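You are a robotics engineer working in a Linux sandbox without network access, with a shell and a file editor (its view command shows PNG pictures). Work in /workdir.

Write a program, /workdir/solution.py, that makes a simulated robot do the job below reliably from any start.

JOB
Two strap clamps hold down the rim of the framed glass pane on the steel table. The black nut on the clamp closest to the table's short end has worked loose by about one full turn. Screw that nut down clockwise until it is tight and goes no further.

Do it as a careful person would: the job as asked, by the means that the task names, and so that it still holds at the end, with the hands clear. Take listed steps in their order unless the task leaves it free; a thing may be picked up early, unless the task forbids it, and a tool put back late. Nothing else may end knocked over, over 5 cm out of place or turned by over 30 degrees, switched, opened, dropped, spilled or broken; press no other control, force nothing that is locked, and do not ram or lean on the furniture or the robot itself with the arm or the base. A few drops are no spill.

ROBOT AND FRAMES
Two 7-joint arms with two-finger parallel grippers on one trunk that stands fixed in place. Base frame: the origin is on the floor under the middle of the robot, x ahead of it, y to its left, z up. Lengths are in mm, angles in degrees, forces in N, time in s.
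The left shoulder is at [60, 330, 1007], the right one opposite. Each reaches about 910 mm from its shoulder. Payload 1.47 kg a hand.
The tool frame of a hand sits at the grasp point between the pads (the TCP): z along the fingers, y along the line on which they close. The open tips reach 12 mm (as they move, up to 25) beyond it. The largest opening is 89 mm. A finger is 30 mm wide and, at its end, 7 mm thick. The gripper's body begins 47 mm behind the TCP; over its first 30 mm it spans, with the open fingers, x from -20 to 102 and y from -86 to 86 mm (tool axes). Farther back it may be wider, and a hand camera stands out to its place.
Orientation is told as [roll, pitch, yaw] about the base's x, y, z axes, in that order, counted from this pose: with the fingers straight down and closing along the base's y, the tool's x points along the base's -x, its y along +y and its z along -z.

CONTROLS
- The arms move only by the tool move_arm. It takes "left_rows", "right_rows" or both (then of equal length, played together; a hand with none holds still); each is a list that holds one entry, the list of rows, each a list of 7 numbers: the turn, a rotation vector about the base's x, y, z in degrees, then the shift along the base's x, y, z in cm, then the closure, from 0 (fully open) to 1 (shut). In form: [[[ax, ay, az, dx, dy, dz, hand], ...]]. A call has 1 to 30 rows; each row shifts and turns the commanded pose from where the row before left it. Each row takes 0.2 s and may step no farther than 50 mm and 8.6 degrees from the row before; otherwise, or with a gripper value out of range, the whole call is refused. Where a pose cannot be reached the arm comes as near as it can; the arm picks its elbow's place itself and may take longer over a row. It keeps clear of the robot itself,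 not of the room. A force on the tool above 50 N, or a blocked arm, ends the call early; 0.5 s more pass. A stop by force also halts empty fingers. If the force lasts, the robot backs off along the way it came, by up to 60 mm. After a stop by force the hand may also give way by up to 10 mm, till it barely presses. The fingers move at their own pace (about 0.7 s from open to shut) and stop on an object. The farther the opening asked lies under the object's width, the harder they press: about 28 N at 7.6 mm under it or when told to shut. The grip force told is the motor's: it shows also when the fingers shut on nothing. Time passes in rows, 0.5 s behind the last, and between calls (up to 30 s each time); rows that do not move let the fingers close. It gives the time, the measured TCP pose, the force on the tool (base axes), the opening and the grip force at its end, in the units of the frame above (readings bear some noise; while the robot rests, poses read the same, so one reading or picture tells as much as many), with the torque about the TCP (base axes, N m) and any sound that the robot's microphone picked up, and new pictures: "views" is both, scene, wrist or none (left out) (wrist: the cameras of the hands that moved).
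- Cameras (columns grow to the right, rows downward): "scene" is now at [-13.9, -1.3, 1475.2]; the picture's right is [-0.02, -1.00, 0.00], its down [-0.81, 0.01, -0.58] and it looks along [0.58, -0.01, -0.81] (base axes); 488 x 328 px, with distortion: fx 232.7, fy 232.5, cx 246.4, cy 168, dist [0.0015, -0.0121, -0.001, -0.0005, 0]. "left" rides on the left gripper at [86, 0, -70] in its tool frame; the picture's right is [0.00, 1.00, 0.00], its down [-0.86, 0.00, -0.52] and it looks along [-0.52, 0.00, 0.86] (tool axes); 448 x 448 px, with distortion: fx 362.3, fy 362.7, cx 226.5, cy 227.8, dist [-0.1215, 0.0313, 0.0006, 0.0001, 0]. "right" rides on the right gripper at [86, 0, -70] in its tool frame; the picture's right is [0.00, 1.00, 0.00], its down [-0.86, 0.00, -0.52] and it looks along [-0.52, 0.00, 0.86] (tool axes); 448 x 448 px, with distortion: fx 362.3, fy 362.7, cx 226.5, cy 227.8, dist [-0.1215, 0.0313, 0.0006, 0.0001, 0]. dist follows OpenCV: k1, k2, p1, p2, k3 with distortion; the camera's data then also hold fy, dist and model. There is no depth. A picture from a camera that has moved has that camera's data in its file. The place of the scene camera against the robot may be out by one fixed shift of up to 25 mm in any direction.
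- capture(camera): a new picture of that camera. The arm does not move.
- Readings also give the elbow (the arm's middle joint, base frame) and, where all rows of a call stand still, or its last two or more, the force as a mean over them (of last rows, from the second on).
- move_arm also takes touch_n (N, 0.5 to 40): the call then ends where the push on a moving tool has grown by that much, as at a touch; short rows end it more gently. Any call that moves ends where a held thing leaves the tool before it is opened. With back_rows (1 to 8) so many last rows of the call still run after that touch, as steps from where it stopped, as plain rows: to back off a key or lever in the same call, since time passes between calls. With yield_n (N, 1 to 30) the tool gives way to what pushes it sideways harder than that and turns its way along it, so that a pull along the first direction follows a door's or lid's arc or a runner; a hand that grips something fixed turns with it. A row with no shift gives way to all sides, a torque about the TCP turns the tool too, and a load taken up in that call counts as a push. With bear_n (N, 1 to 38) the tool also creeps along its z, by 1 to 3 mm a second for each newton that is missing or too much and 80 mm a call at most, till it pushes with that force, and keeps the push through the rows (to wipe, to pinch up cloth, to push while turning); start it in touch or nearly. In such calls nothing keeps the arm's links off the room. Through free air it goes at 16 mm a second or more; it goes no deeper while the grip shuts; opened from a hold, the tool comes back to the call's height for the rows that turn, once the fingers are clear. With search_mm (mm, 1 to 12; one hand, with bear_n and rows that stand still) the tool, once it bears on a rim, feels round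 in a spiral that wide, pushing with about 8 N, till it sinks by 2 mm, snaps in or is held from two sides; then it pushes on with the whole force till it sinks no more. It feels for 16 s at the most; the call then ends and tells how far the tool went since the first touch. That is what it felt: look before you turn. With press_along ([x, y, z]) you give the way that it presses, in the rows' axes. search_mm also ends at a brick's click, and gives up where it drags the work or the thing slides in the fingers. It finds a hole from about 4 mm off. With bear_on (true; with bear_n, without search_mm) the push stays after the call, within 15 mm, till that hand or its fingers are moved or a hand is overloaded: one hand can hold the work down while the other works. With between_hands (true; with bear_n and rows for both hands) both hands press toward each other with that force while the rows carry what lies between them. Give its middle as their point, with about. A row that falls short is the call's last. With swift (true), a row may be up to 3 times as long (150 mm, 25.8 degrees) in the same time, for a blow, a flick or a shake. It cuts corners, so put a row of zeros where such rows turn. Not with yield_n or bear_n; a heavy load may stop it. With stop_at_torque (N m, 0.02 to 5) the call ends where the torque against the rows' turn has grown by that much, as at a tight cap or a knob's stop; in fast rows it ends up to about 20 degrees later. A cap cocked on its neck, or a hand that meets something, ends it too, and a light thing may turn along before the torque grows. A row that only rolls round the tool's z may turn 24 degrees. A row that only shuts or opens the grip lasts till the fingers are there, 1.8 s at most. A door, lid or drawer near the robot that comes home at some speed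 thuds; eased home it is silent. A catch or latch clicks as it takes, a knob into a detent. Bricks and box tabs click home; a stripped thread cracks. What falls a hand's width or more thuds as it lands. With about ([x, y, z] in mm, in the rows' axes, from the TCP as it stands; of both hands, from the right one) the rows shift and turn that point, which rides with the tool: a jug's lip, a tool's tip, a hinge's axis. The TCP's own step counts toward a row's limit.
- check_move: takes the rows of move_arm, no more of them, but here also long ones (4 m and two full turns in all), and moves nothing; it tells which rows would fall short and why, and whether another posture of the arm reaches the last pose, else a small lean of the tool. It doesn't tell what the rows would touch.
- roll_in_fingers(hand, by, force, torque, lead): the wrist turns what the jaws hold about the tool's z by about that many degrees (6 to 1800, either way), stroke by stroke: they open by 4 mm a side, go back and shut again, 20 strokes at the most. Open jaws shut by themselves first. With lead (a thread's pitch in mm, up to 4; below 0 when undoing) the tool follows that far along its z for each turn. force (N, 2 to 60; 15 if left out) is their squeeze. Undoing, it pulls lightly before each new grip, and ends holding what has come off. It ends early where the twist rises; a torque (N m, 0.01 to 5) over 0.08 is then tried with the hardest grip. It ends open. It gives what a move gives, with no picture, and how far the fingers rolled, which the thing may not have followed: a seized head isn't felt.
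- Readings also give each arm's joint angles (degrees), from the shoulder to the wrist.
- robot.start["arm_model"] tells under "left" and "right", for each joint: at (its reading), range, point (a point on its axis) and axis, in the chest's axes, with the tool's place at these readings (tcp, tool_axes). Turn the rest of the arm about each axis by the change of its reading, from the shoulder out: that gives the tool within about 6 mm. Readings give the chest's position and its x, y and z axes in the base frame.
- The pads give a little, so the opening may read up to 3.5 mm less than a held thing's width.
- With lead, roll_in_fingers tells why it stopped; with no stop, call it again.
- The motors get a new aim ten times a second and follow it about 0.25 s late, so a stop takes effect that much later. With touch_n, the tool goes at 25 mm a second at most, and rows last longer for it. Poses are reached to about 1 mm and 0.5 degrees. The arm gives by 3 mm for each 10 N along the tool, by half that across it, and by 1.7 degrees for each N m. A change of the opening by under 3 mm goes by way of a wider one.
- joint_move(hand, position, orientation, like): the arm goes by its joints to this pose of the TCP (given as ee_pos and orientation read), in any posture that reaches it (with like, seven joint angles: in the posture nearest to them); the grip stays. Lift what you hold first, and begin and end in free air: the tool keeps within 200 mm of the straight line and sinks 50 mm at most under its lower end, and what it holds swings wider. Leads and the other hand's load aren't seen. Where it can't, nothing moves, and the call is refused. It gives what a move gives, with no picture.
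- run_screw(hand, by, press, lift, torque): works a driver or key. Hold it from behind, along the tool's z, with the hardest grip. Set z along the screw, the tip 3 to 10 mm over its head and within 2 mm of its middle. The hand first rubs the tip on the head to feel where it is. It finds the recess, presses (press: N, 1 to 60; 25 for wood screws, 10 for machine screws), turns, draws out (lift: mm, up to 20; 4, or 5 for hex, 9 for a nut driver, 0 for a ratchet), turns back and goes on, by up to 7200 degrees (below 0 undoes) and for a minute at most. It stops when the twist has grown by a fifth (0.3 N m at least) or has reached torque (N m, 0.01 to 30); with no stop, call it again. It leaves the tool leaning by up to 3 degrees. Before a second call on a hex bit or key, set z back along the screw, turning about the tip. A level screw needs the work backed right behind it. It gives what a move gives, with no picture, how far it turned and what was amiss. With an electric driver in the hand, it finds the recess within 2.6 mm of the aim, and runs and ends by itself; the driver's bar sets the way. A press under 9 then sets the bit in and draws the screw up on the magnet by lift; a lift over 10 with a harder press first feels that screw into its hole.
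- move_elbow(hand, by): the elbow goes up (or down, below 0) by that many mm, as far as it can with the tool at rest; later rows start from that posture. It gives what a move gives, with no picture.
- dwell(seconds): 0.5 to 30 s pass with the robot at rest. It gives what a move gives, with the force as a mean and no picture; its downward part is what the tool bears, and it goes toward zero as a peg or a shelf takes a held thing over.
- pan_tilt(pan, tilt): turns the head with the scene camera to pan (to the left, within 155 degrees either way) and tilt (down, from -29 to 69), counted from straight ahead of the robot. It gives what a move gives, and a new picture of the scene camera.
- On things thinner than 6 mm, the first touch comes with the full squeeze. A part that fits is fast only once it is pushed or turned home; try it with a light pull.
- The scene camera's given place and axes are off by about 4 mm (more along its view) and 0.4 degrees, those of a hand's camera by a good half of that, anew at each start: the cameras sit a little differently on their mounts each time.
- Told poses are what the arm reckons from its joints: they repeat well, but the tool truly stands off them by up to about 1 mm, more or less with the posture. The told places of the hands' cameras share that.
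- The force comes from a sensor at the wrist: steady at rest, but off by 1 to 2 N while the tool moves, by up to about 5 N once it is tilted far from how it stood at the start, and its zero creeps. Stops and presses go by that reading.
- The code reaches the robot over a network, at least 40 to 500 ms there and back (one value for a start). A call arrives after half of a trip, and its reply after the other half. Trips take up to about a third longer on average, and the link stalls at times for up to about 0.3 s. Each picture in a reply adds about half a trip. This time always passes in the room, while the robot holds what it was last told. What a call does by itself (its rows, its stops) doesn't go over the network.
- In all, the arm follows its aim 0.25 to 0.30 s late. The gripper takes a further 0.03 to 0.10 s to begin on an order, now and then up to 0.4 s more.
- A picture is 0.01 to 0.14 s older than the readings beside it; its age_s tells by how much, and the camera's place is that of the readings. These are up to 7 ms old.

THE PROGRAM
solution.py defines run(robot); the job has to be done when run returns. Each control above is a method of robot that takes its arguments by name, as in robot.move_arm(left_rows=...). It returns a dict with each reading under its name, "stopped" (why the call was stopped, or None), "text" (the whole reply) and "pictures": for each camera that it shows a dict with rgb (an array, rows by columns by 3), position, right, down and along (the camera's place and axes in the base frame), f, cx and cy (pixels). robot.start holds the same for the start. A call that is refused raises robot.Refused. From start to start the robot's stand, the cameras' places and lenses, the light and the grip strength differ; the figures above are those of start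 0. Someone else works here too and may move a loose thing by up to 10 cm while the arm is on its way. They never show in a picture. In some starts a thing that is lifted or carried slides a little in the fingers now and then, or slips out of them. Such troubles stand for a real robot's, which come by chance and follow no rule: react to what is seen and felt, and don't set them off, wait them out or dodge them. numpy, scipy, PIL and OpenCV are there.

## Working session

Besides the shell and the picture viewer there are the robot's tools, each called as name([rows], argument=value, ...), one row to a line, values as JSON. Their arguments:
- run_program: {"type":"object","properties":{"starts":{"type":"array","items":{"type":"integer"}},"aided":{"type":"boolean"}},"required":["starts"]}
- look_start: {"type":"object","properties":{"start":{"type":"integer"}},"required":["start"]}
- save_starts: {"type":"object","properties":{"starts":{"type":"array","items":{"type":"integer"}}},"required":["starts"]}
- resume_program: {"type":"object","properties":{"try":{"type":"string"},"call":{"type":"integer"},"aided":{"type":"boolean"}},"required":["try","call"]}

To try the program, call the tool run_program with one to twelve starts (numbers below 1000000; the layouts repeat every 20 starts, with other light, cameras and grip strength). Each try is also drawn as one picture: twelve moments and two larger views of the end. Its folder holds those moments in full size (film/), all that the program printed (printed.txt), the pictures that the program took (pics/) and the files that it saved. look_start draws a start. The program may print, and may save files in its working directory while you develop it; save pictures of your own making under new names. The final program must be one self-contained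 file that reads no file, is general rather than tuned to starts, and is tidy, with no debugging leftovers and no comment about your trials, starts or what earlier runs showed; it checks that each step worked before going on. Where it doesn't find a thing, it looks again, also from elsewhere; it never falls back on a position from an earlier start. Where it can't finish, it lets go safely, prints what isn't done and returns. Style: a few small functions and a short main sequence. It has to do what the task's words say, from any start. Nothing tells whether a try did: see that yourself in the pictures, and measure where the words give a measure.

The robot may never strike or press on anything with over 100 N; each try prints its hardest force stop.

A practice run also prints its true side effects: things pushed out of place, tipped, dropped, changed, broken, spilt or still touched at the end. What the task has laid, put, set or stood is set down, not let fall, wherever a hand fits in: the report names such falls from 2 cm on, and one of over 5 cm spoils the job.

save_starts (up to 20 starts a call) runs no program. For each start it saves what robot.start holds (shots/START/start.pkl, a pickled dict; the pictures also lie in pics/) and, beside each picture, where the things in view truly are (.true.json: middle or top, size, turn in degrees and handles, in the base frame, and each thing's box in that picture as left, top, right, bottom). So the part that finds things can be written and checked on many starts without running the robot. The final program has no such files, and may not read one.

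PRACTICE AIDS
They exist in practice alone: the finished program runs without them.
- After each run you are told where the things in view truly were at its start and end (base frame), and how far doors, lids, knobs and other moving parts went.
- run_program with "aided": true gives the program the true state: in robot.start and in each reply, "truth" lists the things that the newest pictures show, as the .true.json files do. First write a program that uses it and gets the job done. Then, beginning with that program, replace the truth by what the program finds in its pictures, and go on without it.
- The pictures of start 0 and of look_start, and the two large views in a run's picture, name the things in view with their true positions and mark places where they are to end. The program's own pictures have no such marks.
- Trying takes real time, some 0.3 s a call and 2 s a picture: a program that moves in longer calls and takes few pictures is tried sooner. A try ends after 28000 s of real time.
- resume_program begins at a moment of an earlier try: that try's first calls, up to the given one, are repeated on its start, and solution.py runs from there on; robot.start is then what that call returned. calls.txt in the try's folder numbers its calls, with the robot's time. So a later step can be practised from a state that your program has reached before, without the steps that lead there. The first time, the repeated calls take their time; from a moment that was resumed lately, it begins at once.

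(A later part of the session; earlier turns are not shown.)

run_program(starts=[0,1,2,3,5,6,7,8], aided=true)

```text
start 0: the program ran to its end; ended at 99 s after 47 calls; force stops 0; side effects: none; picture: runs/007_start0/film.png
truly, at the start (base frame, mm): outer clamp nut middle [543.0, 2.0, 857.0], turned to 210.0 degrees (shut -150.0, open 720.0); pack one catch middle [496.0, 299.0, 918.0], turned to -0.0 degrees (shut 0.0, open 9.0); drill head rocker switch middle [569.0, 277.0, 930.0], turned to -12.0 degrees (shut -12.0, open 12.0); drill battery middle [494.0, 299.0, 862.0], turned 91.0 degrees; steel step block middle [448.0, 2.0, 842.0], turned -90.0 degrees; steel clamp strap middle [525.0, 2.0, 836.0], turned -90.0 degrees; outer clamp washer middle [543.0, 2.0, 849.0], slid to 1.1 (shut -1.0, open 6.0); stop screw middle [543.0, 104.0, 797.0], turned 90.0 degrees; drill tool head middle [660.0, 319.0, 890.0], turned 92.0 degrees; wooden block middle [595.0, 7.0, 817.0], turned 90.0 degrees; stop screw middle [644.0, 155.0, 797.0], turned 90.0 degrees
truly, at the end (base frame, mm): outer clamp nut middle [543.0, 2.0, 856.0], turned to -148.8 degrees (shut -150.0, open 720.0); outer clamp washer middle [543.0, 2.0, 847.0], slid to -0.8 (shut -1.0, open 6.0); steel clamp strap middle [525.0, 2.0, 836.0], turned -90.0 degrees; wooden block middle [595.0, 7.0, 817.0], turned 90.0 degrees; steel step block middle [448.0, 2.0, 842.0], turned -90.0 degrees; stop screw middle [543.0, 104.0, 797.0], turned 90.0 degrees; framed glass pane middle [702.0, -5.0, 805.0], turned 90.0 degrees; stop screw middle [644.0, 155.0, 797.0], turned 90.0 degrees; pack one catch middle [496.0, 299.0, 918.0], turned to -0.0 degrees (shut 0.0, open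 9.0); drill head rocker switch middle [569.0, 277.0, 930.0], turned to -12.0 degrees (shut -12.0, open 12.0); wooden block middle [810.0, 12.0, 817.0], turned 90.0 degrees; drill head speed dial middle [571.0, 324.0, 936.0], turned to -45.0 degrees (shut -45.0, open 45.0); drill battery middle [494.0, 299.0, 862.0], turned 91.0 degrees; drill tool head middle [660.0, 319.0, 890.0], turned 92.0 degrees; steel clamp strap middle [881.0, 2.0, 836.0], turned 90.0 degrees; inner clamp nut middle [898.0, 2.0, 856.0], turned to -140.5 degrees (shut -150.0, open 720.0)
truly, parts that move: outer clamp nut turns from -150 (shut) to 720 (open) degrees: 210 at the start, -148.8 to 210 on the way, -148.8 at the end; pack one catch turns from 0 (shut) to 9 (open) degrees: -0 at the start, -0 to -0 on the way, -0 at the end; drill head rocker switch turns from -12 (shut) to 12 (open) degrees: -12 at the start, -12 to -12 on the way, -12 at the end; outer clamp washer slides from -1 (shut) to 6 (open) mm: 1.1 at the start, -0.8 to 1.1 on the way, -0.8 at the end; inner clamp nut turns from -150 (shut) to 720 (open) degrees: -141.4 at the start, -141.4 to -140.5 on the way, -140.5 at the end; inner clamp washer slides from -1 (shut) to 6 (open) mm: -0.7 at the start, -0.7 to -0.7 on the way, -0.7 at the end; drill head speed dial turns from -45 (shut) to 45 (open) degrees: -45 at the start, -45 to -45 on the way, -45 at the end
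1.1]  []
open t 62.2 p [543.6, 2.0, 876.4] o [-0.2, -0.1, 120.0] F [-0.3, -0.1, -0.4] M [0.01, -0.02, 0.01] gap 32.0 gf 0.1 NUT [-141.1]  []
back t 64.9 p [544.0, 2.4, 875.7] o [-0.4, 0.0, -60.0] F [-0.5, 0.2, -0.1] M [-0.03, -0.08, 0.01] gap 32.0 gf 0.1 NUT [-141.1]  []
grip t 66.1 p [543.3, 2.0, 875.4] o [-0.5, 0.0, -60.0] F [-2.5, -1.5, 0.1] M [0.01, 0.01, 0.12] gap 20.4 gf 28.0 NUT [-141.1]  []
   TURN t 68.7 p [543.2, 1.2, 876.0] o [-0.4, 0.0, 120.0] F [-1.4, -2.7, -0.3] M [-0.1, -0.1, 0.26] gap 20.0 gf 28.0 NUT [-142.9]  []
open t 70.2 p [543.2, 1.2, 876.0] o [-0.4, 0.0, 120.1] F [-0.5, 0.0, -0.1] M [0.0, -0.05, 0.0] gap 31.6 gf 0.0 NUT [-142.9]  []
back t 73.0 p [543.5, 1.9, 876.3] o [-0.2, -0.1, -60.0] F [0.2, 0.2, -0.3] M [-0.03, 0.04, 0.0] gap 31.6 gf 0.0 NUT [-142.9]  []
grip t 74.2 p [542.7, 2.4, 876.3] o [-0.4, -0.1, -60.0] F [-3.4, -0.8, 0.9] M [-0.06, -0.16, 0.05] gap 20.0 gf 27.9 NUT [-142.8]  []
   TURN t 76.7 p [543.4, 1.2, 876.2] o [-0.4, 0.0, 119.9] F [-1.9, -2.9, 0.7] M [-0.03, -0.06, 0.31] gap 20.0 gf 27.2 NUT [-144.9]  []
open t 77.8 p [543.3, 2.2, 876.2] o [-0.3, 0.1, 119.9] F [-0.4, 0.2, 0.0] M [-0.02, -0.05, 0.01] gap 31.6 gf 0.0 NUT [-144.9]  []
back t 80.6 p [543.6, 2.6, 876.3] o [-0.2, -0.1, -60.2] F [-0.2, -0.3, -0.4] M [0.05, -0.03, -0.01] gap 31.6 gf 0.1 NUT [-144.9]  []
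grip t 81.8 p [543.0, 2.2, 876.2] o [-0.3, -0.1, -60.1] F [-1.9, -0.9, -0.1] M [-0.06, 0.03, 0.05] gap 20.0 gf 27.6 NUT [-144.9]  []
   TURN t 84.4 p [543.2, 1.6, 876.3] o [0.0, 0.1, 119.9] F [-1.4, -2.2, 0.6] M [-0.1, 0.21, 0.26] gap 19.6 gf 27.3 NUT [-147.5]  []
open t 85.5 p [543.1, 2.4, 876.5] o [0.0, 0.1, 119.9] F [-0.2, -0.1, -0.3] M [0.01, -0.03, 0.01] gap 32.0 gf 0.0 NUT [-147.5]  []
back t 88.4 p [543.4, 2.4, 875.5] o [-0.3, 0.0, -59.9] F [-0.4, 0.0, -0.2] M [0.0, -0.04, 0.0] gap 32.0 gf 0.1 NUT [-147.5]  []
grip t 89.6 p [543.1, 2.1, 875.6] o [-0.3, 0.0, -59.8] F [-1.8, -0.7, 0.7] M [-0.05, 0.05, 0.1] gap 19.2 gf 27.7 NUT [-147.5]  []
   TURN t 92.2 p [543.5, 1.0, 876.5] o [-0.1, 0.0, 119.9] F [-1.8, -3.0, 0.1] M [-0.05, -0.08, 0.19] gap 19.2 gf 28.3 NUT [-148.8]  []
open t 93.3 p [543.7, 2.7, 876.4] o [-0.1, 0.1, 119.9] F [-0.4, 0.1, -0.2] M [-0.02, -0.04, 0.0] gap 32.0 gf 0.0 NUT [-148.8]  []
back t 96.0 p [543.4, 2.2, 876.2] o [-0.4, -0.1, -59.9] F [-0.1, 0.4, 0.1] M [-0.07, 0.0, 0.0] gap 32.0 gf 0.0 NUT [-148.8]  []
up t 98.4 p [543.6, 2.0, 916.1] o [-0.2, -0.1, -60.0] F [-0.3, 0.1, -0.2] M [-0.01, -0.03, 0.01] gap 88.8 gf 0.1 NUT [-148.8]  []

start 1: the program ran to its end; ended at 96 s after 47 calls; force stops 0; side effects: none; picture: runs/007_start1/film.png
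truly, at the start (base frame, mm): outer clamp nut middle [593.0, -47.0, 857.0], turned to 210.0 degrees (shut -150.0, open 720.0); steel step block middle [498.0, -47.0, 842.0], turned -90.0 degrees; pack one catch middle [546.0, 249.0, 918.0], turned to -0.0 degrees (shut 0.0, open 9.0); steel clamp strap middle [575.0, -47.0, 836.0], turned -90.0 degrees; outer clamp washer middle [593.0, -47.0, 849.0], slid to 1.1 (shut -1.0, open 6.0); drill head rocker switch middle [618.0, 227.0, 930.0], turned to -12.0 degrees (shut -12.0, open 12.0); drill battery middle [544.0, 249.0, 862.0], turned 92.0 degrees; drill head speed dial middle [620.0, 274.0, 936.0], turned to -45.0 degrees (shut -45.0, open 45.0); wooden block middle [645.0, -42.0, 817.0], turned 90.0 degrees; stop screw middle [593.0, 54.0, 797.0], turned 90.0 degrees
truly, at the end (base frame, mm): outer clamp nut middle [593.0, -47.0, 856.0], turned to -153.0 degrees (shut -150.0, open 720.0); outer clamp washer middle [593.0, -47.0, 847.0], slid to -0.8 (shut -1.0, open 6.0); steel clamp strap middle [575.0, -47.0, 836.0], turned -90.0 degrees; wooden block middle [645.0, -42.0, 817.0], turned 90.0 degrees; steel step block middle [498.0, -47.0, 842.0], turned -90.0 degrees; stop screw middle [593.0, 54.0, 797.0], turned 90.0 degrees; framed glass pane middle [752.0, -54.0, 805.0], turned 90.0 degrees; stop screw middle [694.0, 105.0, 797.0], turned 90.0 degrees; drill head rocker switch middle [618.0, 227.0, 930.0], turned to -12.0 degrees (shut -12.0, open 12.0); wooden block middle [860.0, -38.0, 817.0], turned 90.0 degrees; pack one catch middle [546.0, 249.0, 918.0], turned to -0.0 degrees (shut 0.0, open 9.0); drill battery middle [544.0, 249.0, 862.0], turned 92.0 degrees; drill head speed dial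 middle [620.0, 274.0, 936.0], turned to -45.0 degrees (shut -45.0, open 45.0); drill tool head middle [710.0, 269.0, 890.0], turned 92.0 degrees; steel clamp strap middle [931.0, -47.0, 836.0], turned 90.0 degrees; inner clamp nut middle [948.0, -47.0, 856.0], turned to -140.5 degrees (shut -150.0, open 720.0)
truly, parts that move: outer clamp nut turns from -150 (shut) to 720 (open) degrees: 210 at the start, -153.1 to 210 on the way, -153 at the end; pack one catch turns from 0 (shut) to 9 (open) degrees: -0 at the start, -0 to -0 on the way, -0 at the end; outer clamp washer slides from -1 (shut) to 6 (open) mm: 1.1 at the start, -0.8 to 1.1 on the way, -0.8 at the end; drill head rocker switch turns from -12 (shut) to 12 (open) degrees: -12 at the start, -12 to -12 on the way, -12 at the end; drill head speed dial turns from -45 (shut) to 45 (open) degrees: -45 at the start, -45 to -45 on the way, -45 at the end; inner clamp nut turns from -150 (shut) to 720 (open) degrees: -141.4 at the start, -141.4 to -140.5 on the way, -140.5 at the end
2.7, -46.7, 876.6] o [-0.4, 0.0, 120.1] F [0.4, 0.1, -0.1] M [-0.02, 0.06, 0.0] gap 32.5 gf 0.1 NUT [-146.1]  []
back t 62.9 p [592.9, -46.8, 876.8] o [0.0, 0.2, -59.8] F [0.1, -0.1, -0.2] M [0.0, 0.01, -0.01] gap 32.5 gf 0.0 NUT [-146.1]  []
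grip t 64.1 p [592.3, -46.3, 876.8] o [-0.1, -0.1, -59.7] F [-1.9, 1.2, 0.1] M [0.01, -0.04, 0.21] gap 19.5 gf 27.9 NUT [-146.1]  []
   TURN t 66.6 p [592.9, -47.5, 876.2] o [0.0, 0.1, 120.6] F [0.1, -1.5, -0.1] M [-0.03, -0.03, 0.08] gap 19.2 gf 28.3 NUT [-148.3]  []
open t 67.7 p [592.6, -46.3, 877.3] o [-0.1, 0.1, 120.1] F [-0.1, -0.2, -0.2] M [0.02, -0.01, -0.01] gap 32.0 gf 0.1 NUT [-148.3]  []
back t 70.4 p [593.3, -46.3, 877.0] o [-0.2, 0.0, -59.6] F [0.1, -0.2, -0.3] M [0.02, 0.01, -0.01] gap 32.0 gf 0.0 NUT [-148.3]  []
grip t 71.8 p [592.6, -46.8, 876.9] o [-0.2, -0.1, -59.5] F [-2.1, -1.8, 0.3] M [0.0, -0.02, 0.07] gap 19.2 gf 27.4 NUT [-148.3]  []
   TURN t 74.2 p [592.8, -46.9, 876.3] o [0.0, -0.2, 120.1] F [-0.7, -1.3, 0.0] M [0.06, 0.03, -0.17] gap 19.2 gf 27.3 NUT [-150.8]  []
open t 75.3 p [592.8, -46.8, 876.4] o [0.0, -0.2, 120.1] F [0.0, -0.2, 0.1] M [0.03, 0.01, -0.01] gap 31.7 gf 0.1 NUT [-150.8]  []
back t 78.1 p [593.6, -47.2, 876.5] o [-0.1, 0.0, -59.8] F [-0.3, -0.2, -0.2] M [0.02, -0.04, -0.01] gap 31.7 gf 0.1 NUT [-150.8]  []
grip t 79.3 p [592.5, -46.9, 876.8] o [-0.2, 0.0, -59.9] F [-2.2, -1.7, 0.8] M [-0.16, 0.1, -0.02] gap 19.2 gf 27.8 NUT [-150.7]  []
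   TURN t 81.9 p [592.7, -47.3, 876.3] o [0.2, 0.0, 119.9] F [-0.5, -2.0, 0.2] M [0.09, -0.05, -0.17] gap 19.2 gf 27.6 NUT [-152.5]  []
open t 83.0 p [592.5, -46.8, 876.6] o [-0.1, -0.4, 120.0] F [0.2, -0.3, -0.4] M [0.04, 0.02, 0.0] gap 32.0 gf 0.2 NUT [-152.4]  []
back t 85.7 p [592.9, -46.7, 876.4] o [-0.2, 0.0, -59.7] F [0.0, 0.0, -0.2] M [0.0, 0.0, 0.01] gap 32.0 gf 0.1 NUT [-152.4]  []
grip t 86.9 p [592.7, -47.1, 876.9] o [-0.4, 0.0, -59.9] F [-1.1, -0.3, 0.0] M [-0.03, 0.02, -0.06] gap 19.2 gf 27.5 NUT [-152.4]  []
   TURN t 89.4 p [593.1, -48.0, 876.1] o [-0.3, 0.0, 119.6] F [-2.0, -4.3, 1.2] M [0.03, -0.06, -0.1] gap 19.5 gf 27.6 NUT [-153.1]  []
open t 90.9 p [593.1, -47.9, 876.1] o [-0.2, 0.1, 119.6] F [-0.1, 0.0, -0.1] M [-0.01, -0.01, 0.0] gap 32.0 gf 0.0 NUT [-153.0]  []
back t 93.6 p [593.0, -46.7, 876.7] o [-0.2, 0.1, -60.0] F [0.2, -0.1, 0.2] M [0.0, 0.04, 0.0] gap 32.0 gf 0.2 NUT [-153.0]  []
up t 96.2 p [592.8, -47.0, 916.6] o [-0.2, -0.1, -59.7] F [0.0, 0.1, 0.2] M [-0.03, 0.01, -0.01] gap 88.9 gf 0.0 NUT [-153.0]  []

start 2: the program ran to its end; ended at 103 s after 47 calls; force stops 0; side effects: none; picture: runs/007_start2/film.png
truly, at the start (base frame, mm): outer clamp nut middle [593.0, 2.0, 857.0], turned to 210.0 degrees (shut -150.0, open 720.0); pack one catch middle [546.0, 299.0, 918.0], turned to -0.0 degrees (shut 0.0, open 9.0); drill head rocker switch middle [619.0, 277.0, 930.0], turned to -12.0 degrees (shut -12.0, open 12.0); drill battery middle [544.0, 299.0, 862.0], turned 91.0 degrees; drill head speed dial middle [621.0, 324.0, 936.0], turned to -45.0 degrees (shut -45.0, open 45.0); steel step block middle [498.0, 2.0, 842.0], turned -90.0 degrees; stop screw middle [593.0, 104.0, 797.0], turned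 90.0 degrees; steel clamp strap middle [575.0, 2.0, 836.0], turned -90.0 degrees; outer clamp washer middle [593.0, 2.0, 849.0], slid to 1.1 (shut -1.0, open 6.0); drill tool head middle [710.0, 319.0, 890.0], turned 92.0 degrees; stop screw middle [694.0, 155.0, 797.0], turned 90.0 degrees; wooden block middle [645.0, 7.0, 817.0], turned 90.0 degrees
truly, at the end (base frame, mm): outer clamp nut middle [593.0, 2.0, 856.0], turned to -153.0 degrees (shut -150.0, open 720.0); outer clamp washer middle [593.0, 2.0, 847.0], slid to -0.8 (shut -1.0, open 6.0); steel clamp strap middle [575.0, 2.0, 836.0], turned -90.0 degrees; wooden block middle [645.0, 7.0, 817.0], turned 90.0 degrees; steel step block middle [498.0, 2.0, 842.0], turned -90.0 degrees; stop screw middle [593.0, 104.0, 797.0], turned 90.0 degrees; framed glass pane middle [752.0, -5.0, 805.0], turned 90.0 degrees; stop screw middle [694.0, 155.0, 797.0], turned 90.0 degrees; drill head rocker switch middle [619.0, 277.0, 930.0], turned to -12.0 degrees (shut -12.0, open 12.0); wooden block middle [860.0, 12.0, 817.0], turned 90.0 degrees; pack one catch middle [546.0, 299.0, 918.0], turned to -0.0 degrees (shut 0.0, open 9.0); drill battery middle [544.0, 299.0, 862.0], turned 91.0 degrees; drill tool head middle [710.0, 319.0, 890.0], turned 92.0 degrees; drill head speed dial middle [621.0, 324.0, 936.0], turned to -45.0 degrees (shut -45.0, open 45.0); steel clamp strap middle [931.0, 2.0, 836.0], turned 90.0 degrees; inner clamp nut middle [948.0, 2.0, 856.0], turned to -140.5 degrees (shut -150.0, open 720.0)
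truly, parts that move: outer clamp nut turns from -150 (shut) to 720 (open) degrees: 210 at the start, -153.1 to 210 on the way, -153 at the end; pack one catch turns from 0 (shut) to 9 (open) degrees: -0 at the start, -0 to -0 on the way, -0 at the end; drill head rocker switch turns from -12 (shut) to 12 (open) degrees: -12 at the start, -12 to -12 on the way, -12 at the end; drill head speed dial turns from -45 (shut) to 45 (open) degrees: -45 at the start, -45 to -45 on the way, -45 at the end; outer clamp washer slides from -1 (shut) to 6 (open) mm: 1.1 at the start, -0.8 to 1.1 on the way, -0.8 at the end; inner clamp nut turns from -150 (shut) to 720 (open) degrees: -141.4 at the start, -141.4 to -140.5 on the way, -140.5 at the end
 27.5 NUT [-146.3]  []
open t 64.5 p [593.8, 2.6, 876.2] o [0.0, 0.0, 119.7] F [-0.3, 0.1, 0.0] M [-0.01, -0.04, -0.01] gap 32.5 gf 0.1 NUT [-146.3]  []
back t 67.4 p [593.6, 1.9, 876.8] o [-0.1, -0.1, -60.0] F [-0.3, 0.0, 0.4] M [0.0, -0.04, 0.0] gap 32.5 gf 0.0 NUT [-146.3]  []
grip t 68.7 p [592.7, 2.1, 876.1] o [-0.2, -0.1, -59.9] F [-2.2, -1.3, 0.2] M [0.0, -0.1, 0.09] gap 19.6 gf 28.1 NUT [-146.3]  []
   TURN t 71.3 p [593.4, 0.9, 876.3] o [0.3, 0.2, 120.0] F [-1.7, -2.3, 0.4] M [-0.08, 0.03, 0.11] gap 19.2 gf 27.7 NUT [-148.1]  []
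open t 73.0 p [593.1, 2.1, 876.5] o [0.0, 0.0, 119.9] F [-0.4, 0.0, 0.1] M [0.0, -0.06, 0.01] gap 32.0 gf 0.1 NUT [-148.1]  []
back t 75.7 p [593.0, 2.5, 876.8] o [-0.2, 0.0, -60.0] F [-0.2, 0.0, 0.1] M [0.0, -0.01, -0.01] gap 32.0 gf 0.0 NUT [-148.1]  []
grip t 77.1 p [592.6, 2.3, 876.7] o [-0.2, 0.0, -60.0] F [-1.9, -1.1, 0.6] M [-0.01, 0.1, 0.09] gap 19.2 gf 27.9 NUT [-148.1]  []
   TURN t 79.8 p [592.8, 1.9, 876.7] o [0.0, 0.3, 119.9] F [-2.9, -1.8, 0.9] M [-0.2, -0.08, 0.13] gap 18.8 gf 27.9 NUT [-149.9]  []
open t 81.0 p [593.8, 2.8, 875.8] o [0.0, 0.1, 119.9] F [-0.5, 0.0, 0.2] M [0.0, -0.07, -0.01] gap 31.6 gf 0.2 NUT [-149.9]  []
back t 83.8 p [593.3, 2.4, 875.9] o [-0.2, -0.1, -60.2] F [-0.3, -0.1, -0.1] M [0.0, -0.04, 0.0] gap 31.6 gf 0.0 NUT [-149.9]  []
grip t 85.1 p [593.0, 2.1, 875.9] o [-0.2, -0.1, -60.2] F [-1.2, -0.7, 0.2] M [-0.1, 0.02, -0.01] gap 19.2 gf 28.0 NUT [-149.8]  []
   TURN t 87.7 p [592.9, 1.8, 876.4] o [0.2, 0.1, 119.6] F [-1.4, -1.8, 0.2] M [-0.15, 0.07, -0.17] gap 19.2 gf 27.6 NUT [-152.2]  []
open t 88.8 p [594.0, 2.2, 876.4] o [-0.2, 0.3, 119.6] F [-0.4, 0.0, 0.0] M [0.0, -0.05, -0.01] gap 32.0 gf 0.1 NUT [-152.1]  []
back t 91.7 p [593.8, 1.9, 876.3] o [-0.1, -0.1, -60.2] F [0.1, -0.2, -0.1] M [0.03, 0.0, -0.01] gap 32.0 gf 0.0 NUT [-152.1]  []
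grip t 93.0 p [593.1, 1.6, 876.3] o [-0.2, -0.1, -60.5] F [-2.9, -1.2, 0.4] M [0.01, -0.06, -0.08] gap 19.2 gf 27.7 NUT [-152.1]  []
   TURN t 95.6 p [593.2, 1.4, 876.8] o [0.0, 0.2, 119.3] F [-4.5, -3.3, 2.3] M [0.01, 0.01, -0.12] gap 19.2 gf 28.0 NUT [-153.1]  []
open t 97.2 p [593.1, 1.7, 876.6] o [0.0, 0.2, 119.4] F [-0.2, 0.0, 0.0] M [0.01, -0.03, 0.0] gap 32.0 gf 0.0 NUT [-153.0]  []
back t 100.0 p [593.9, 1.9, 876.5] o [-0.1, -0.1, -60.1] F [-0.4, -0.1, 0.0] M [0.02, -0.06, -0.01] gap 32.0 gf 0.2 NUT [-153.0]  []
up t 102.8 p [593.8, 1.7, 915.5] o [0.0, -0.2, -60.2] F [-0.2, 0.1, 0.2] M [-0.02, -0.02, 0.0] gap 88.8 gf 0.1 NUT [-153.0]  []

start 3: the program ran to its end; ended at 94 s after 47 calls; force stops 0; side effects: none; picture: runs/007_start3/film.png
truly, at the start (base frame, mm): outer clamp nut middle [643.0, 2.0, 857.0], turned to 210.0 degrees (shut -150.0, open 720.0); pack one catch middle [596.0, 299.0, 918.0], turned to -0.0 degrees (shut 0.0, open 9.0); steel step block middle [548.0, 2.0, 842.0], turned -90.0 degrees; drill battery middle [594.0, 299.0, 862.0], turned 91.0 degrees; drill head rocker switch middle [669.0, 277.0, 930.0], turned to -12.0 degrees (shut -12.0, open 12.0); steel clamp strap middle [625.0, 2.0, 836.0], turned -90.0 degrees; outer clamp washer middle [643.0, 2.0, 849.0], slid to 1.1 (shut -1.0, open 6.0); stop screw middle [643.0, 104.0, 797.0], turned 90.0 degrees; wooden block middle [695.0, 7.0, 817.0], turned 90.0 degrees; drill tool head middle [760.0, 319.0, 890.0], turned 92.0 degrees; stop screw middle [744.0, 155.0, 797.0], turned 90.0 degrees
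truly, at the end (base frame, mm): outer clamp nut middle [643.0, 2.0, 856.0], turned to -152.6 degrees (shut -150.0, open 720.0); outer clamp washer middle [643.0, 2.0, 847.0], slid to -0.8 (shut -1.0, open 6.0); steel clamp strap middle [625.0, 2.0, 836.0], turned -90.0 degrees; wooden block middle [695.0, 7.0, 817.0], turned 90.0 degrees; steel step block middle [548.0, 2.0, 842.0], turned -90.0 degrees; stop screw middle [643.0, 104.0, 797.0], turned 90.0 degrees; framed glass pane middle [802.0, -5.0, 805.0], turned 90.0 degrees; stop screw middle [744.0, 155.0, 797.0], turned 90.0 degrees; drill head rocker switch middle [669.0, 277.0, 930.0], turned to -12.0 degrees (shut -12.0, open 12.0); wooden block middle [910.0, 12.0, 817.0], turned 90.0 degrees; pack one catch middle [596.0, 299.0, 918.0], turned to -0.0 degrees (shut 0.0, open 9.0); drill battery middle [594.0, 299.0, 862.0], turned 91.0 degrees; drill head speed dial middle [671.0, 324.0, 936.0], turned to -45.0 degrees (shut -45.0, open 45.0); drill tool head middle [760.0, 319.0, 890.0], turned 92.0 degrees; steel clamp strap middle [981.0, 2.0, 836.0], turned 90.0 degrees; steel step block middle [1058.0, 2.0, 842.0], turned 90.0 degrees
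truly, parts that move: outer clamp nut turns from -150 (shut) to 720 (open) degrees: 210 at the start, -152.6 to 210 on the way, -152.6 at the end; pack one catch turns from 0 (shut) to 9 (open) degrees: -0 at the start, -0 to -0 on the way, -0 at the end; drill head rocker switch turns from -12 (shut) to 12 (open) degrees: -12 at the start, -12 to -12 on the way, -12 at the end; outer clamp washer slides from -1 (shut) to 6 (open) mm: 1.1 at the start, -0.8 to 1.1 on the way, -0.8 at the end; inner clamp nut turns from -150 (shut) to 720 (open) degrees: -141.4 at the start, -141.4 to -141.4 on the way, -141.4 at the end; inner clamp washer slides from -1 (shut) to 6 (open) mm: -0.7 at the start, -0.7 to -0.7 on the way, -0.7 at the end; drill head speed dial turns from -45 (shut) to 45 (open) degrees: -45 at the start, -45 to -45 on the way, -45 at the end
9.4 p [643.1, 3.1, 876.4] o [-0.3, 0.0, 119.8] F [0.7, 0.2, 0.1] M [-0.03, 0.12, 0.0] gap 32.0 gf 0.2 NUT [-151.8]  []
back t 62.1 p [643.0, 2.7, 876.9] o [0.0, -0.1, -59.8] F [0.6, -0.1, 0.4] M [0.02, 0.1, -0.01] gap 32.0 gf 0.0 NUT [-151.8]  []
grip t 63.4 p [643.2, 2.9, 876.7] o [0.1, -0.1, -60.0] F [2.3, 0.3, 0.4] M [0.23, 0.03, -0.05] gap 19.2 gf 28.5 NUT [-151.8]  []
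   TURN t 65.0 p [642.8, 3.3, 876.6] o [0.0, 0.0, -132.7] F [0.5, 0.3, 0.6] M [-0.07, 0.14, -0.14] gap 22.0 gf 27.9 NUT [-133.3] stopped in row 6 (right hand): the held thing left the tool; the comma []
open t 66.1 p [642.8, 3.3, 876.6] o [0.0, -0.1, -132.7] F [0.7, -0.1, 0.0] M [0.02, 0.11, 0.0] gap 31.6 gf 0.0 NUT [-133.2]  []
back t 69.3 p [642.6, 2.2, 877.0] o [-0.3, 0.1, 47.3] F [1.0, -0.4, 0.2] M [0.06, 0.16, 0.01] gap 31.6 gf 0.1 NUT [-128.8]  []
grip t 70.4 p [642.9, 2.9, 877.1] o [-0.3, 0.0, 47.3] F [0.6, 0.1, 0.5] M [0.1, 0.15, -0.07] gap 22.0 gf 28.7 NUT [-128.7]  []
   TURN t 72.9 p [643.0, 2.8, 876.6] o [-0.3, 0.2, -132.1] F [1.6, 0.2, 0.1] M [0.11, 0.15, 0.34] gap 21.2 gf 27.8 NUT [-145.3]  []
open t 73.9 p [643.0, 2.7, 876.7] o [-0.3, 0.2, -132.6] F [0.8, -0.7, 0.4] M [0.09, 0.13, 0.0] gap 32.0 gf 0.1 NUT [-145.3]  []
back t 76.8 p [642.8, 3.3, 876.9] o [-0.1, -0.1, 47.7] F [0.5, -0.4, 0.3] M [0.06, 0.08, -0.01] gap 32.0 gf 0.1 NUT [-145.3]  []
grip t 77.9 p [643.1, 3.1, 876.9] o [-0.2, -0.1, 47.6] F [0.7, 0.1, 0.5] M [-0.07, 0.05, 0.04] gap 21.2 gf 27.0 NUT [-145.2]  []
   TURN t 80.4 p [643.0, 2.8, 876.6] o [-0.3, 0.0, -132.2] F [0.9, -0.4, 0.1] M [0.07, 0.15, 0.31] gap 20.8 gf 28.5 NUT [-149.8]  []
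open t 81.4 p [643.0, 2.8, 876.6] o [-0.2, 0.0, -132.7] F [0.8, 0.2, 0.2] M [-0.02, 0.12, 0.01] gap 31.6 gf 0.1 NUT [-149.8]  []
back t 84.0 p [642.8, 2.8, 876.7] o [-0.2, 0.2, 47.4] F [0.0, 0.0, 0.6] M [0.0, 0.0, 0.0] gap 31.6 gf 0.1 NUT [-149.8]  []
grip t 85.2 p [642.8, 2.9, 876.8] o [-0.2, 0.2, 47.4] F [0.2, 0.1, 1.0] M [-0.02, -0.02, 0.05] gap 20.8 gf 27.8 NUT [-149.8]  []
   TURN t 87.6 p [643.2, 3.2, 876.4] o [-0.1, 0.1, -132.1] F [1.2, 1.3, 0.0] M [0.01, 0.1, 0.28] gap 20.4 gf 27.4 NUT [-152.6]  []
open t 88.7 p [642.1, 2.9, 876.6] o [0.0, 0.1, -132.6] F [0.5, 0.0, 0.3] M [0.0, 0.07, 0.01] gap 32.0 gf 0.1 NUT [-152.6]  []
back t 91.3 p [642.1, 3.2, 876.3] o [-0.2, 0.0, 47.4] F [0.3, -0.2, 0.8] M [0.02, 0.05, 0.0] gap 32.0 gf 0.0 NUT [-152.6]  []
up t 93.6 p [642.5, 2.4, 916.0] o [-0.2, -0.1, 47.3] F [0.6, 0.2, 0.2] M [-0.03, 0.1, 0.0] gap 88.8 gf 0.1 NUT [-152.6]  []

start 5: the program ran to its end; ended at 102 s after 47 calls; force stops 0; side effects: none; picture: runs/007_start5/film.png
truly, at the start (base frame, mm): outer clamp nut middle [593.0, -47.0, 857.0], turned to 210.0 degrees (shut -150.0, open 720.0); pack one catch middle [546.0, 249.0, 918.0], turned to -0.0 degrees (shut 0.0, open 9.0); drill head rocker switch middle [618.0, 227.0, 930.0], turned to -12.0 degrees (shut -12.0, open 12.0); drill battery middle [544.0, 249.0, 862.0], turned 92.0 degrees; drill head speed dial middle [620.0, 274.0, 936.0], turned to -45.0 degrees (shut -45.0, open 45.0); steel step block middle [498.0, -47.0, 842.0], turned -90.0 degrees; stop screw middle [593.0, 54.0, 797.0], turned 90.0 degrees; steel clamp strap middle [575.0, -47.0, 836.0], turned -90.0 degrees; outer clamp washer middle [593.0, -47.0, 849.0], slid to 1.1 (shut -1.0, open 6.0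); drill tool head middle [710.0, 269.0, 890.0], turned 92.0 degrees; stop screw middle [694.0, 105.0, 797.0], turned 90.0 degrees; wooden block middle [645.0, -42.0, 817.0], turned 90.0 degrees; framed glass pane middle [752.0, -54.0, 805.0], turned 90.0 degrees
truly, at the end (base frame, mm): outer clamp nut middle [593.0, -47.0, 856.0], turned to -147.1 degrees (shut -150.0, open 720.0); outer clamp washer middle [593.0, -47.0, 847.0], slid to -0.8 (shut -1.0, open 6.0); steel clamp strap middle [575.0, -47.0, 836.0], turned -90.0 degrees; wooden block middle [645.0, -42.0, 817.0], turned 90.0 degrees; steel step block middle [498.0, -47.0, 842.0], turned -90.0 degrees; stop screw middle [593.0, 54.0, 797.0], turned 90.0 degrees; framed glass pane middle [752.0, -54.0, 805.0], turned 90.0 degrees; stop screw middle [694.0, 105.0, 797.0], turned 90.0 degrees; drill head rocker switch middle [618.0, 227.0, 930.0], turned to -12.0 degrees (shut -12.0, open 12.0); wooden block middle [860.0, -38.0, 817.0], turned 90.0 degrees; pack one catch middle [546.0, 249.0, 918.0], turned to -0.0 degrees (shut 0.0, open 9.0); drill battery middle [544.0, 249.0, 862.0], turned 92.0 degrees; drill head speed dial middle [620.0, 274.0, 936.0], turned to -45.0 degrees (shut -45.0, open 45.0); drill tool head middle [710.0, 269.0, 890.0], turned 92.0 degrees; steel clamp strap middle [931.0, -47.0, 836.0], turned 90.0 degrees; inner clamp nut middle [948.0, -47.0, 856.0], turned to -140.5 degrees (shut -150.0, open 720.0)
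truly, parts that move: outer clamp nut turns from -150 (shut) to 720 (open) degrees: 210 at the start, -147.1 to 210 on the way, -147.1 at the end; pack one catch turns from 0 (shut) to 9 (open) degrees: -0 at the start, -0 to -0 on the way, -0 at the end; drill head rocker switch turns from -12 (shut) to 12 (open) degrees: -12 at the start, -12 to -12 on the way, -12 at the end; drill head speed dial turns from -45 (shut) to 45 (open) degrees: -45 at the start, -45 to -45 on the way, -45 at the end; outer clamp washer slides from -1 (shut) to 6 (open) mm: 1.1 at the start, -0.8 to 1.1 on the way, -0.8 at the end; inner clamp nut turns from -150 (shut) to 720 (open) degrees: -141.4 at the start, -141.4 to -140.5 on the way, -140.5 at the end
 20.7 gf 21.3 NUT [-138.4]  []
open t 64.5 p [593.0, -47.5, 877.2] o [0.0, 0.1, 120.0] F [0.0, 0.0, 0.0] M [0.0, 0.0, 0.0] gap 32.5 gf 0.0 NUT [-138.4]  []
back t 67.3 p [593.6, -47.5, 877.9] o [0.0, 0.1, -59.9] F [0.3, 0.0, 0.1] M [0.01, 0.04, 0.01] gap 32.5 gf 0.0 NUT [-138.4]  []
grip t 68.6 p [593.2, -47.0, 877.4] o [0.0, 0.1, -59.9] F [0.6, 0.2, 0.2] M [-0.06, 0.16, 0.1] gap 20.7 gf 20.9 NUT [-138.3]  []
   TURN t 71.2 p [592.8, -46.4, 877.8] o [0.1, 0.0, 120.4] F [2.0, 2.5, 0.0] M [0.03, 0.02, 0.26] gap 19.9 gf 20.6 NUT [-142.3]  []
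open t 72.4 p [593.0, -47.4, 877.8] o [0.0, 0.0, 119.9] F [0.0, 0.0, 0.3] M [-0.01, 0.0, 0.0] gap 31.9 gf 0.1 NUT [-142.3]  []
back t 75.2 p [593.0, -47.1, 877.6] o [0.0, 0.1, -59.9] F [-0.4, -0.1, 0.2] M [0.01, -0.06, -0.01] gap 31.9 gf 0.2 NUT [-142.3]  []
grip t 76.5 p [593.1, -46.9, 877.6] o [0.0, 0.1, -59.8] F [1.4, 0.3, -0.2] M [0.01, -0.18, 0.11] gap 20.3 gf 21.1 NUT [-142.3]  []
   TURN t 79.1 p [593.2, -47.1, 877.5] o [0.0, 0.2, 120.3] F [0.6, -0.6, 0.1] M [0.06, 0.01, 0.21] gap 19.9 gf 20.9 NUT [-144.0]  []
open t 80.3 p [593.2, -47.0, 877.5] o [0.1, 0.2, 119.8] F [0.1, -0.1, 0.2] M [0.0, 0.02, 0.0] gap 31.5 gf 0.0 NUT [-144.0]  []
back t 83.1 p [593.1, -46.9, 877.2] o [0.1, 0.2, -59.9] F [-0.1, 0.0, 0.3] M [-0.01, -0.02, 0.0] gap 31.5 gf 0.1 NUT [-144.0]  []
grip t 84.6 p [593.3, -46.9, 877.2] o [0.1, 0.2, -59.9] F [2.1, 0.6, 0.2] M [-0.01, -0.18, 0.1] gap 19.9 gf 21.2 NUT [-144.0]  []
   TURN t 87.2 p [593.4, -46.8, 877.5] o [0.2, 0.3, 120.2] F [-0.2, 0.1, 0.4] M [0.04, 0.12, 0.13] gap 19.6 gf 20.8 NUT [-146.3]  []
open t 88.4 p [593.4, -46.9, 877.5] o [0.2, 0.3, 119.7] F [-0.2, 0.3, 0.1] M [-0.05, -0.01, 0.0] gap 32.5 gf 0.0 NUT [-146.3]  []
back t 91.2 p [593.5, -47.1, 877.6] o [0.2, 0.1, -60.1] F [0.0, 0.0, 0.3] M [0.0, 0.01, 0.0] gap 32.5 gf 0.0 NUT [-146.3]  []
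grip t 92.8 p [593.4, -47.2, 877.4] o [0.2, 0.0, -60.0] F [-0.6, 0.1, 0.3] M [-0.05, -0.06, 0.05] gap 19.6 gf 21.1 NUT [-146.3]  []
   TURN t 95.3 p [592.8, -46.4, 877.6] o [0.1, 0.2, 120.4] F [0.9, 1.6, -0.3] M [0.07, -0.17, 0.21] gap 19.6 gf 20.6 NUT [-147.1]  []
open t 96.5 p [592.5, -47.4, 877.5] o [0.1, 0.2, 119.9] F [-0.3, -0.1, 0.0] M [0.02, -0.03, 0.0] gap 31.9 gf 0.0 NUT [-147.1]  []
back t 99.3 p [593.2, -47.5, 877.8] o [0.1, 0.2, -59.8] F [-0.3, -0.2, 0.0] M [0.03, -0.04, 0.01] gap 31.9 gf 0.0 NUT [-147.1]  []
up t 101.8 p [593.0, -47.5, 917.4] o [0.2, 0.1, -59.9] F [-0.2, -0.2, 0.2] M [0.03, -0.02, 0.0] gap 88.7 gf 0.1 NUT [-147.1]  []

start 6: the program ran to its end; ended at 108 s after 47 calls; force stops 0; side effects: none; picture: runs/007_start6/film.png
truly, at the start (base frame, mm): outer clamp nut middle [593.0, 3.0, 857.0], turned to 210.0 degrees (shut -150.0, open 720.0); steel step block middle [498.0, 3.0, 842.0], turned -90.0 degrees; pack one catch middle [546.0, 299.0, 918.0], turned to -0.0 degrees (shut 0.0, open 9.0); drill head rocker switch middle [618.0, 277.0, 930.0], turned to -12.0 degrees (shut -12.0, open 12.0); steel clamp strap middle [575.0, 3.0, 836.0], turned -90.0 degrees; drill battery middle [544.0, 299.0, 862.0], turned 92.0 degrees; outer clamp washer middle [593.0, 3.0, 849.0], slid to 1.1 (shut -1.0, open 6.0); drill head speed dial middle [620.0, 324.0, 936.0], turned to -45.0 degrees (shut -45.0, open 45.0); stop screw middle [593.0, 104.0, 797.0], turned 90.0 degrees; wooden block middle [645.0, 8.0, 817.0], turned 90.0 degrees; stop screw middle [694.0, 155.0, 797.0], turned 90.0 degrees; drill tool head middle [710.0, 319.0, 890.0], turned 92.0 degrees
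truly, at the end (base frame, mm): outer clamp nut middle [593.0, 3.0, 856.0], turned to -140.2 degrees (shut -150.0, open 720.0); outer clamp washer middle [593.0, 3.0, 847.0], slid to -0.7 (shut -1.0, open 6.0); steel clamp strap middle [575.0, 3.0, 836.0], turned -90.0 degrees; wooden block middle [645.0, 8.0, 817.0], turned 90.0 degrees; steel step block middle [498.0, 3.0, 842.0], turned -90.0 degrees; stop screw middle [593.0, 104.0, 797.0], turned 90.0 degrees; framed glass pane middle [752.0, -4.0, 805.0], turned 90.0 degrees; stop screw middle [694.0, 155.0, 797.0], turned 90.0 degrees; drill head rocker switch middle [618.0, 277.0, 930.0], turned to -12.0 degrees (shut -12.0, open 12.0); wooden block middle [860.0, 12.0, 817.0], turned 90.0 degrees; pack one catch middle [546.0, 299.0, 918.0], turned to -0.0 degrees (shut 0.0, open 9.0); drill battery middle [544.0, 299.0, 862.0], turned 92.0 degrees; drill head speed dial middle [620.0, 324.0, 936.0], turned to -45.0 degrees (shut -45.0, open 45.0); drill tool head middle [710.0, 319.0, 890.0], turned 92.0 degrees; steel clamp strap middle [931.0, 3.0, 836.0], turned 90.0 degrees; inner clamp washer middle [948.0, 3.0, 847.0], slid to -0.7 (shut -1.0, open 6.0)
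truly, parts that move: outer clamp nut turns from -150 (shut) to 720 (open) degrees: 210 at the start, -143.3 to 210 on the way, -140.2 at the end; pack one catch turns from 0 (shut) to 9 (open) degrees: -0 at the start, -0 to -0 on the way, -0 at the end; drill head rocker switch turns from -12 (shut) to 12 (open) degrees: -12 at the start, -12 to -12 on the way, -12 at the end; outer clamp washer slides from -1 (shut) to 6 (open) mm: 1.1 at the start, -0.7 to 1.1 on the way, -0.7 at the end; drill head speed dial turns from -45 (shut) to 45 (open) degrees: -45 at the start, -45 to -45 on the way, -45 at the end; inner clamp nut turns from -150 (shut) to 720 (open) degrees: -141.4 at the start, -141.4 to -141.4 on the way, -141.4 at the end; inner clamp washer slides from -1 (shut) to 6 (open) mm: -0.7 at the start, -0.7 to -0.7 on the way, -0.7 at the end
, -0.2, -0.1] M [0.02, 0.0, 0.0] gap 31.9 gf 0.0 NUT [-141.7]  []
back t 70.2 p [592.8, 3.3, 876.6] o [0.1, -0.1, -60.0] F [-0.1, 0.4, -0.1] M [-0.05, -0.01, 0.0] gap 31.9 gf 0.1 NUT [-141.7]  []
grip t 71.9 p [592.0, 4.0, 877.0] o [0.0, -0.1, -60.0] F [-3.3, -1.6, 1.4] M [-0.09, 0.21, 0.14] gap 20.4 gf 28.1 NUT [-141.6]  []
   TURN t 74.6 p [592.2, 3.8, 877.8] o [0.3, 0.0, 120.2] F [-1.2, -2.5, 0.3] M [-0.06, -0.05, 0.24] gap 19.9 gf 27.6 NUT [-143.3]  []
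open t 75.9 p [592.9, 4.4, 877.1] o [0.3, 0.0, 119.7] F [-0.2, 0.0, 0.1] M [-0.01, -0.03, 0.0] gap 31.5 gf 0.0 NUT [-143.3]  []
back t 78.8 p [592.6, 4.3, 876.9] o [0.2, -0.1, -60.0] F [-0.5, -0.2, 0.2] M [0.03, -0.06, -0.01] gap 31.5 gf 0.1 NUT [-143.3]  []
grip t 80.2 p [592.2, 3.6, 877.3] o [0.1, -0.1, -60.0] F [-1.4, -1.2, 0.0] M [-0.02, 0.0, 0.06] gap 19.9 gf 27.7 NUT [-143.3]  []
   TURN t 82.9 p [592.9, 2.2, 877.6] o [0.1, 0.0, 146.2] F [-4.0, -0.8, 1.7] M [-0.23, 0.12, -0.13] gap 19.1 gf 27.7 NUT [-124.2] stopped in row 9 (right hand): the held thing left the tool; the comma []
open t 84.7 p [593.8, 1.5, 877.6] o [0.1, 0.0, 146.2] F [-0.1, 0.2, -0.1] M [-0.05, 0.0, 0.0] gap 31.5 gf 0.0 NUT [-124.1]  []
back t 87.6 p [594.8, 1.1, 877.6] o [0.1, -0.1, -33.8] F [-0.1, 0.1, -0.2] M [-0.03, -0.01, 0.0] gap 31.5 gf 0.0 NUT [-124.1]  []
grip t 89.2 p [594.5, 0.9, 877.5] o [0.0, -0.1, -33.9] F [-1.8, -1.6, 0.4] M [0.02, 0.06, 0.04] gap 18.9 gf 28.3 NUT [-124.1]  []
   TURN t 91.9 p [594.3, 1.2, 878.1] o [-0.1, -0.3, 146.2] F [-1.7, 0.4, -0.1] M [-0.03, -0.01, 0.04] gap 20.8 gf 27.9 NUT [-136.4]  []
open t 93.2 p [594.3, 1.2, 878.2] o [-0.1, -0.2, 146.2] F [-0.2, 0.0, 0.0] M [-0.01, -0.04, 0.0] gap 31.5 gf 0.0 NUT [-136.4]  []
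back t 96.0 p [594.5, 1.5, 878.2] o [-0.1, -0.1, -33.7] F [-0.2, 0.3, 0.1] M [-0.05, -0.03, 0.01] gap 31.5 gf 0.1 NUT [-136.4]  []
grip t 97.5 p [594.2, 1.3, 877.9] o [-0.2, 0.0, -33.9] F [-1.2, -0.8, 0.3] M [-0.09, 0.01, 0.04] gap 20.8 gf 28.1 NUT [-136.4]  []
   TURN t 100.2 p [594.7, 0.9, 878.2] o [-0.2, -0.1, 146.2] F [-0.3, -0.2, 0.2] M [0.01, -0.04, -0.02] gap 21.2 gf 28.0 NUT [-140.2]  []
open t 101.5 p [594.6, 1.2, 877.3] o [-0.2, -0.1, 146.2] F [-0.3, 0.1, 0.0] M [-0.04, -0.04, 0.01] gap 31.9 gf 0.1 NUT [-140.2]  []
back t 104.4 p [594.0, 1.0, 878.1] o [-0.1, -0.1, -33.6] F [-0.2, 0.3, 0.1] M [-0.07, -0.02, 0.0] gap 31.9 gf 0.0 NUT [-140.2]  []
up t 107.5 p [593.8, 1.0, 917.4] o [-0.1, -0.2, -33.8] F [-0.3, 0.2, -0.1] M [-0.06, -0.05, 0.01] gap 88.8 gf 0.0 NUT [-140.2]  []

start 7: the program ran to its end; ended at 101 s after 47 calls; force stops 0; side effects: none; picture: runs/007_start7/film.png
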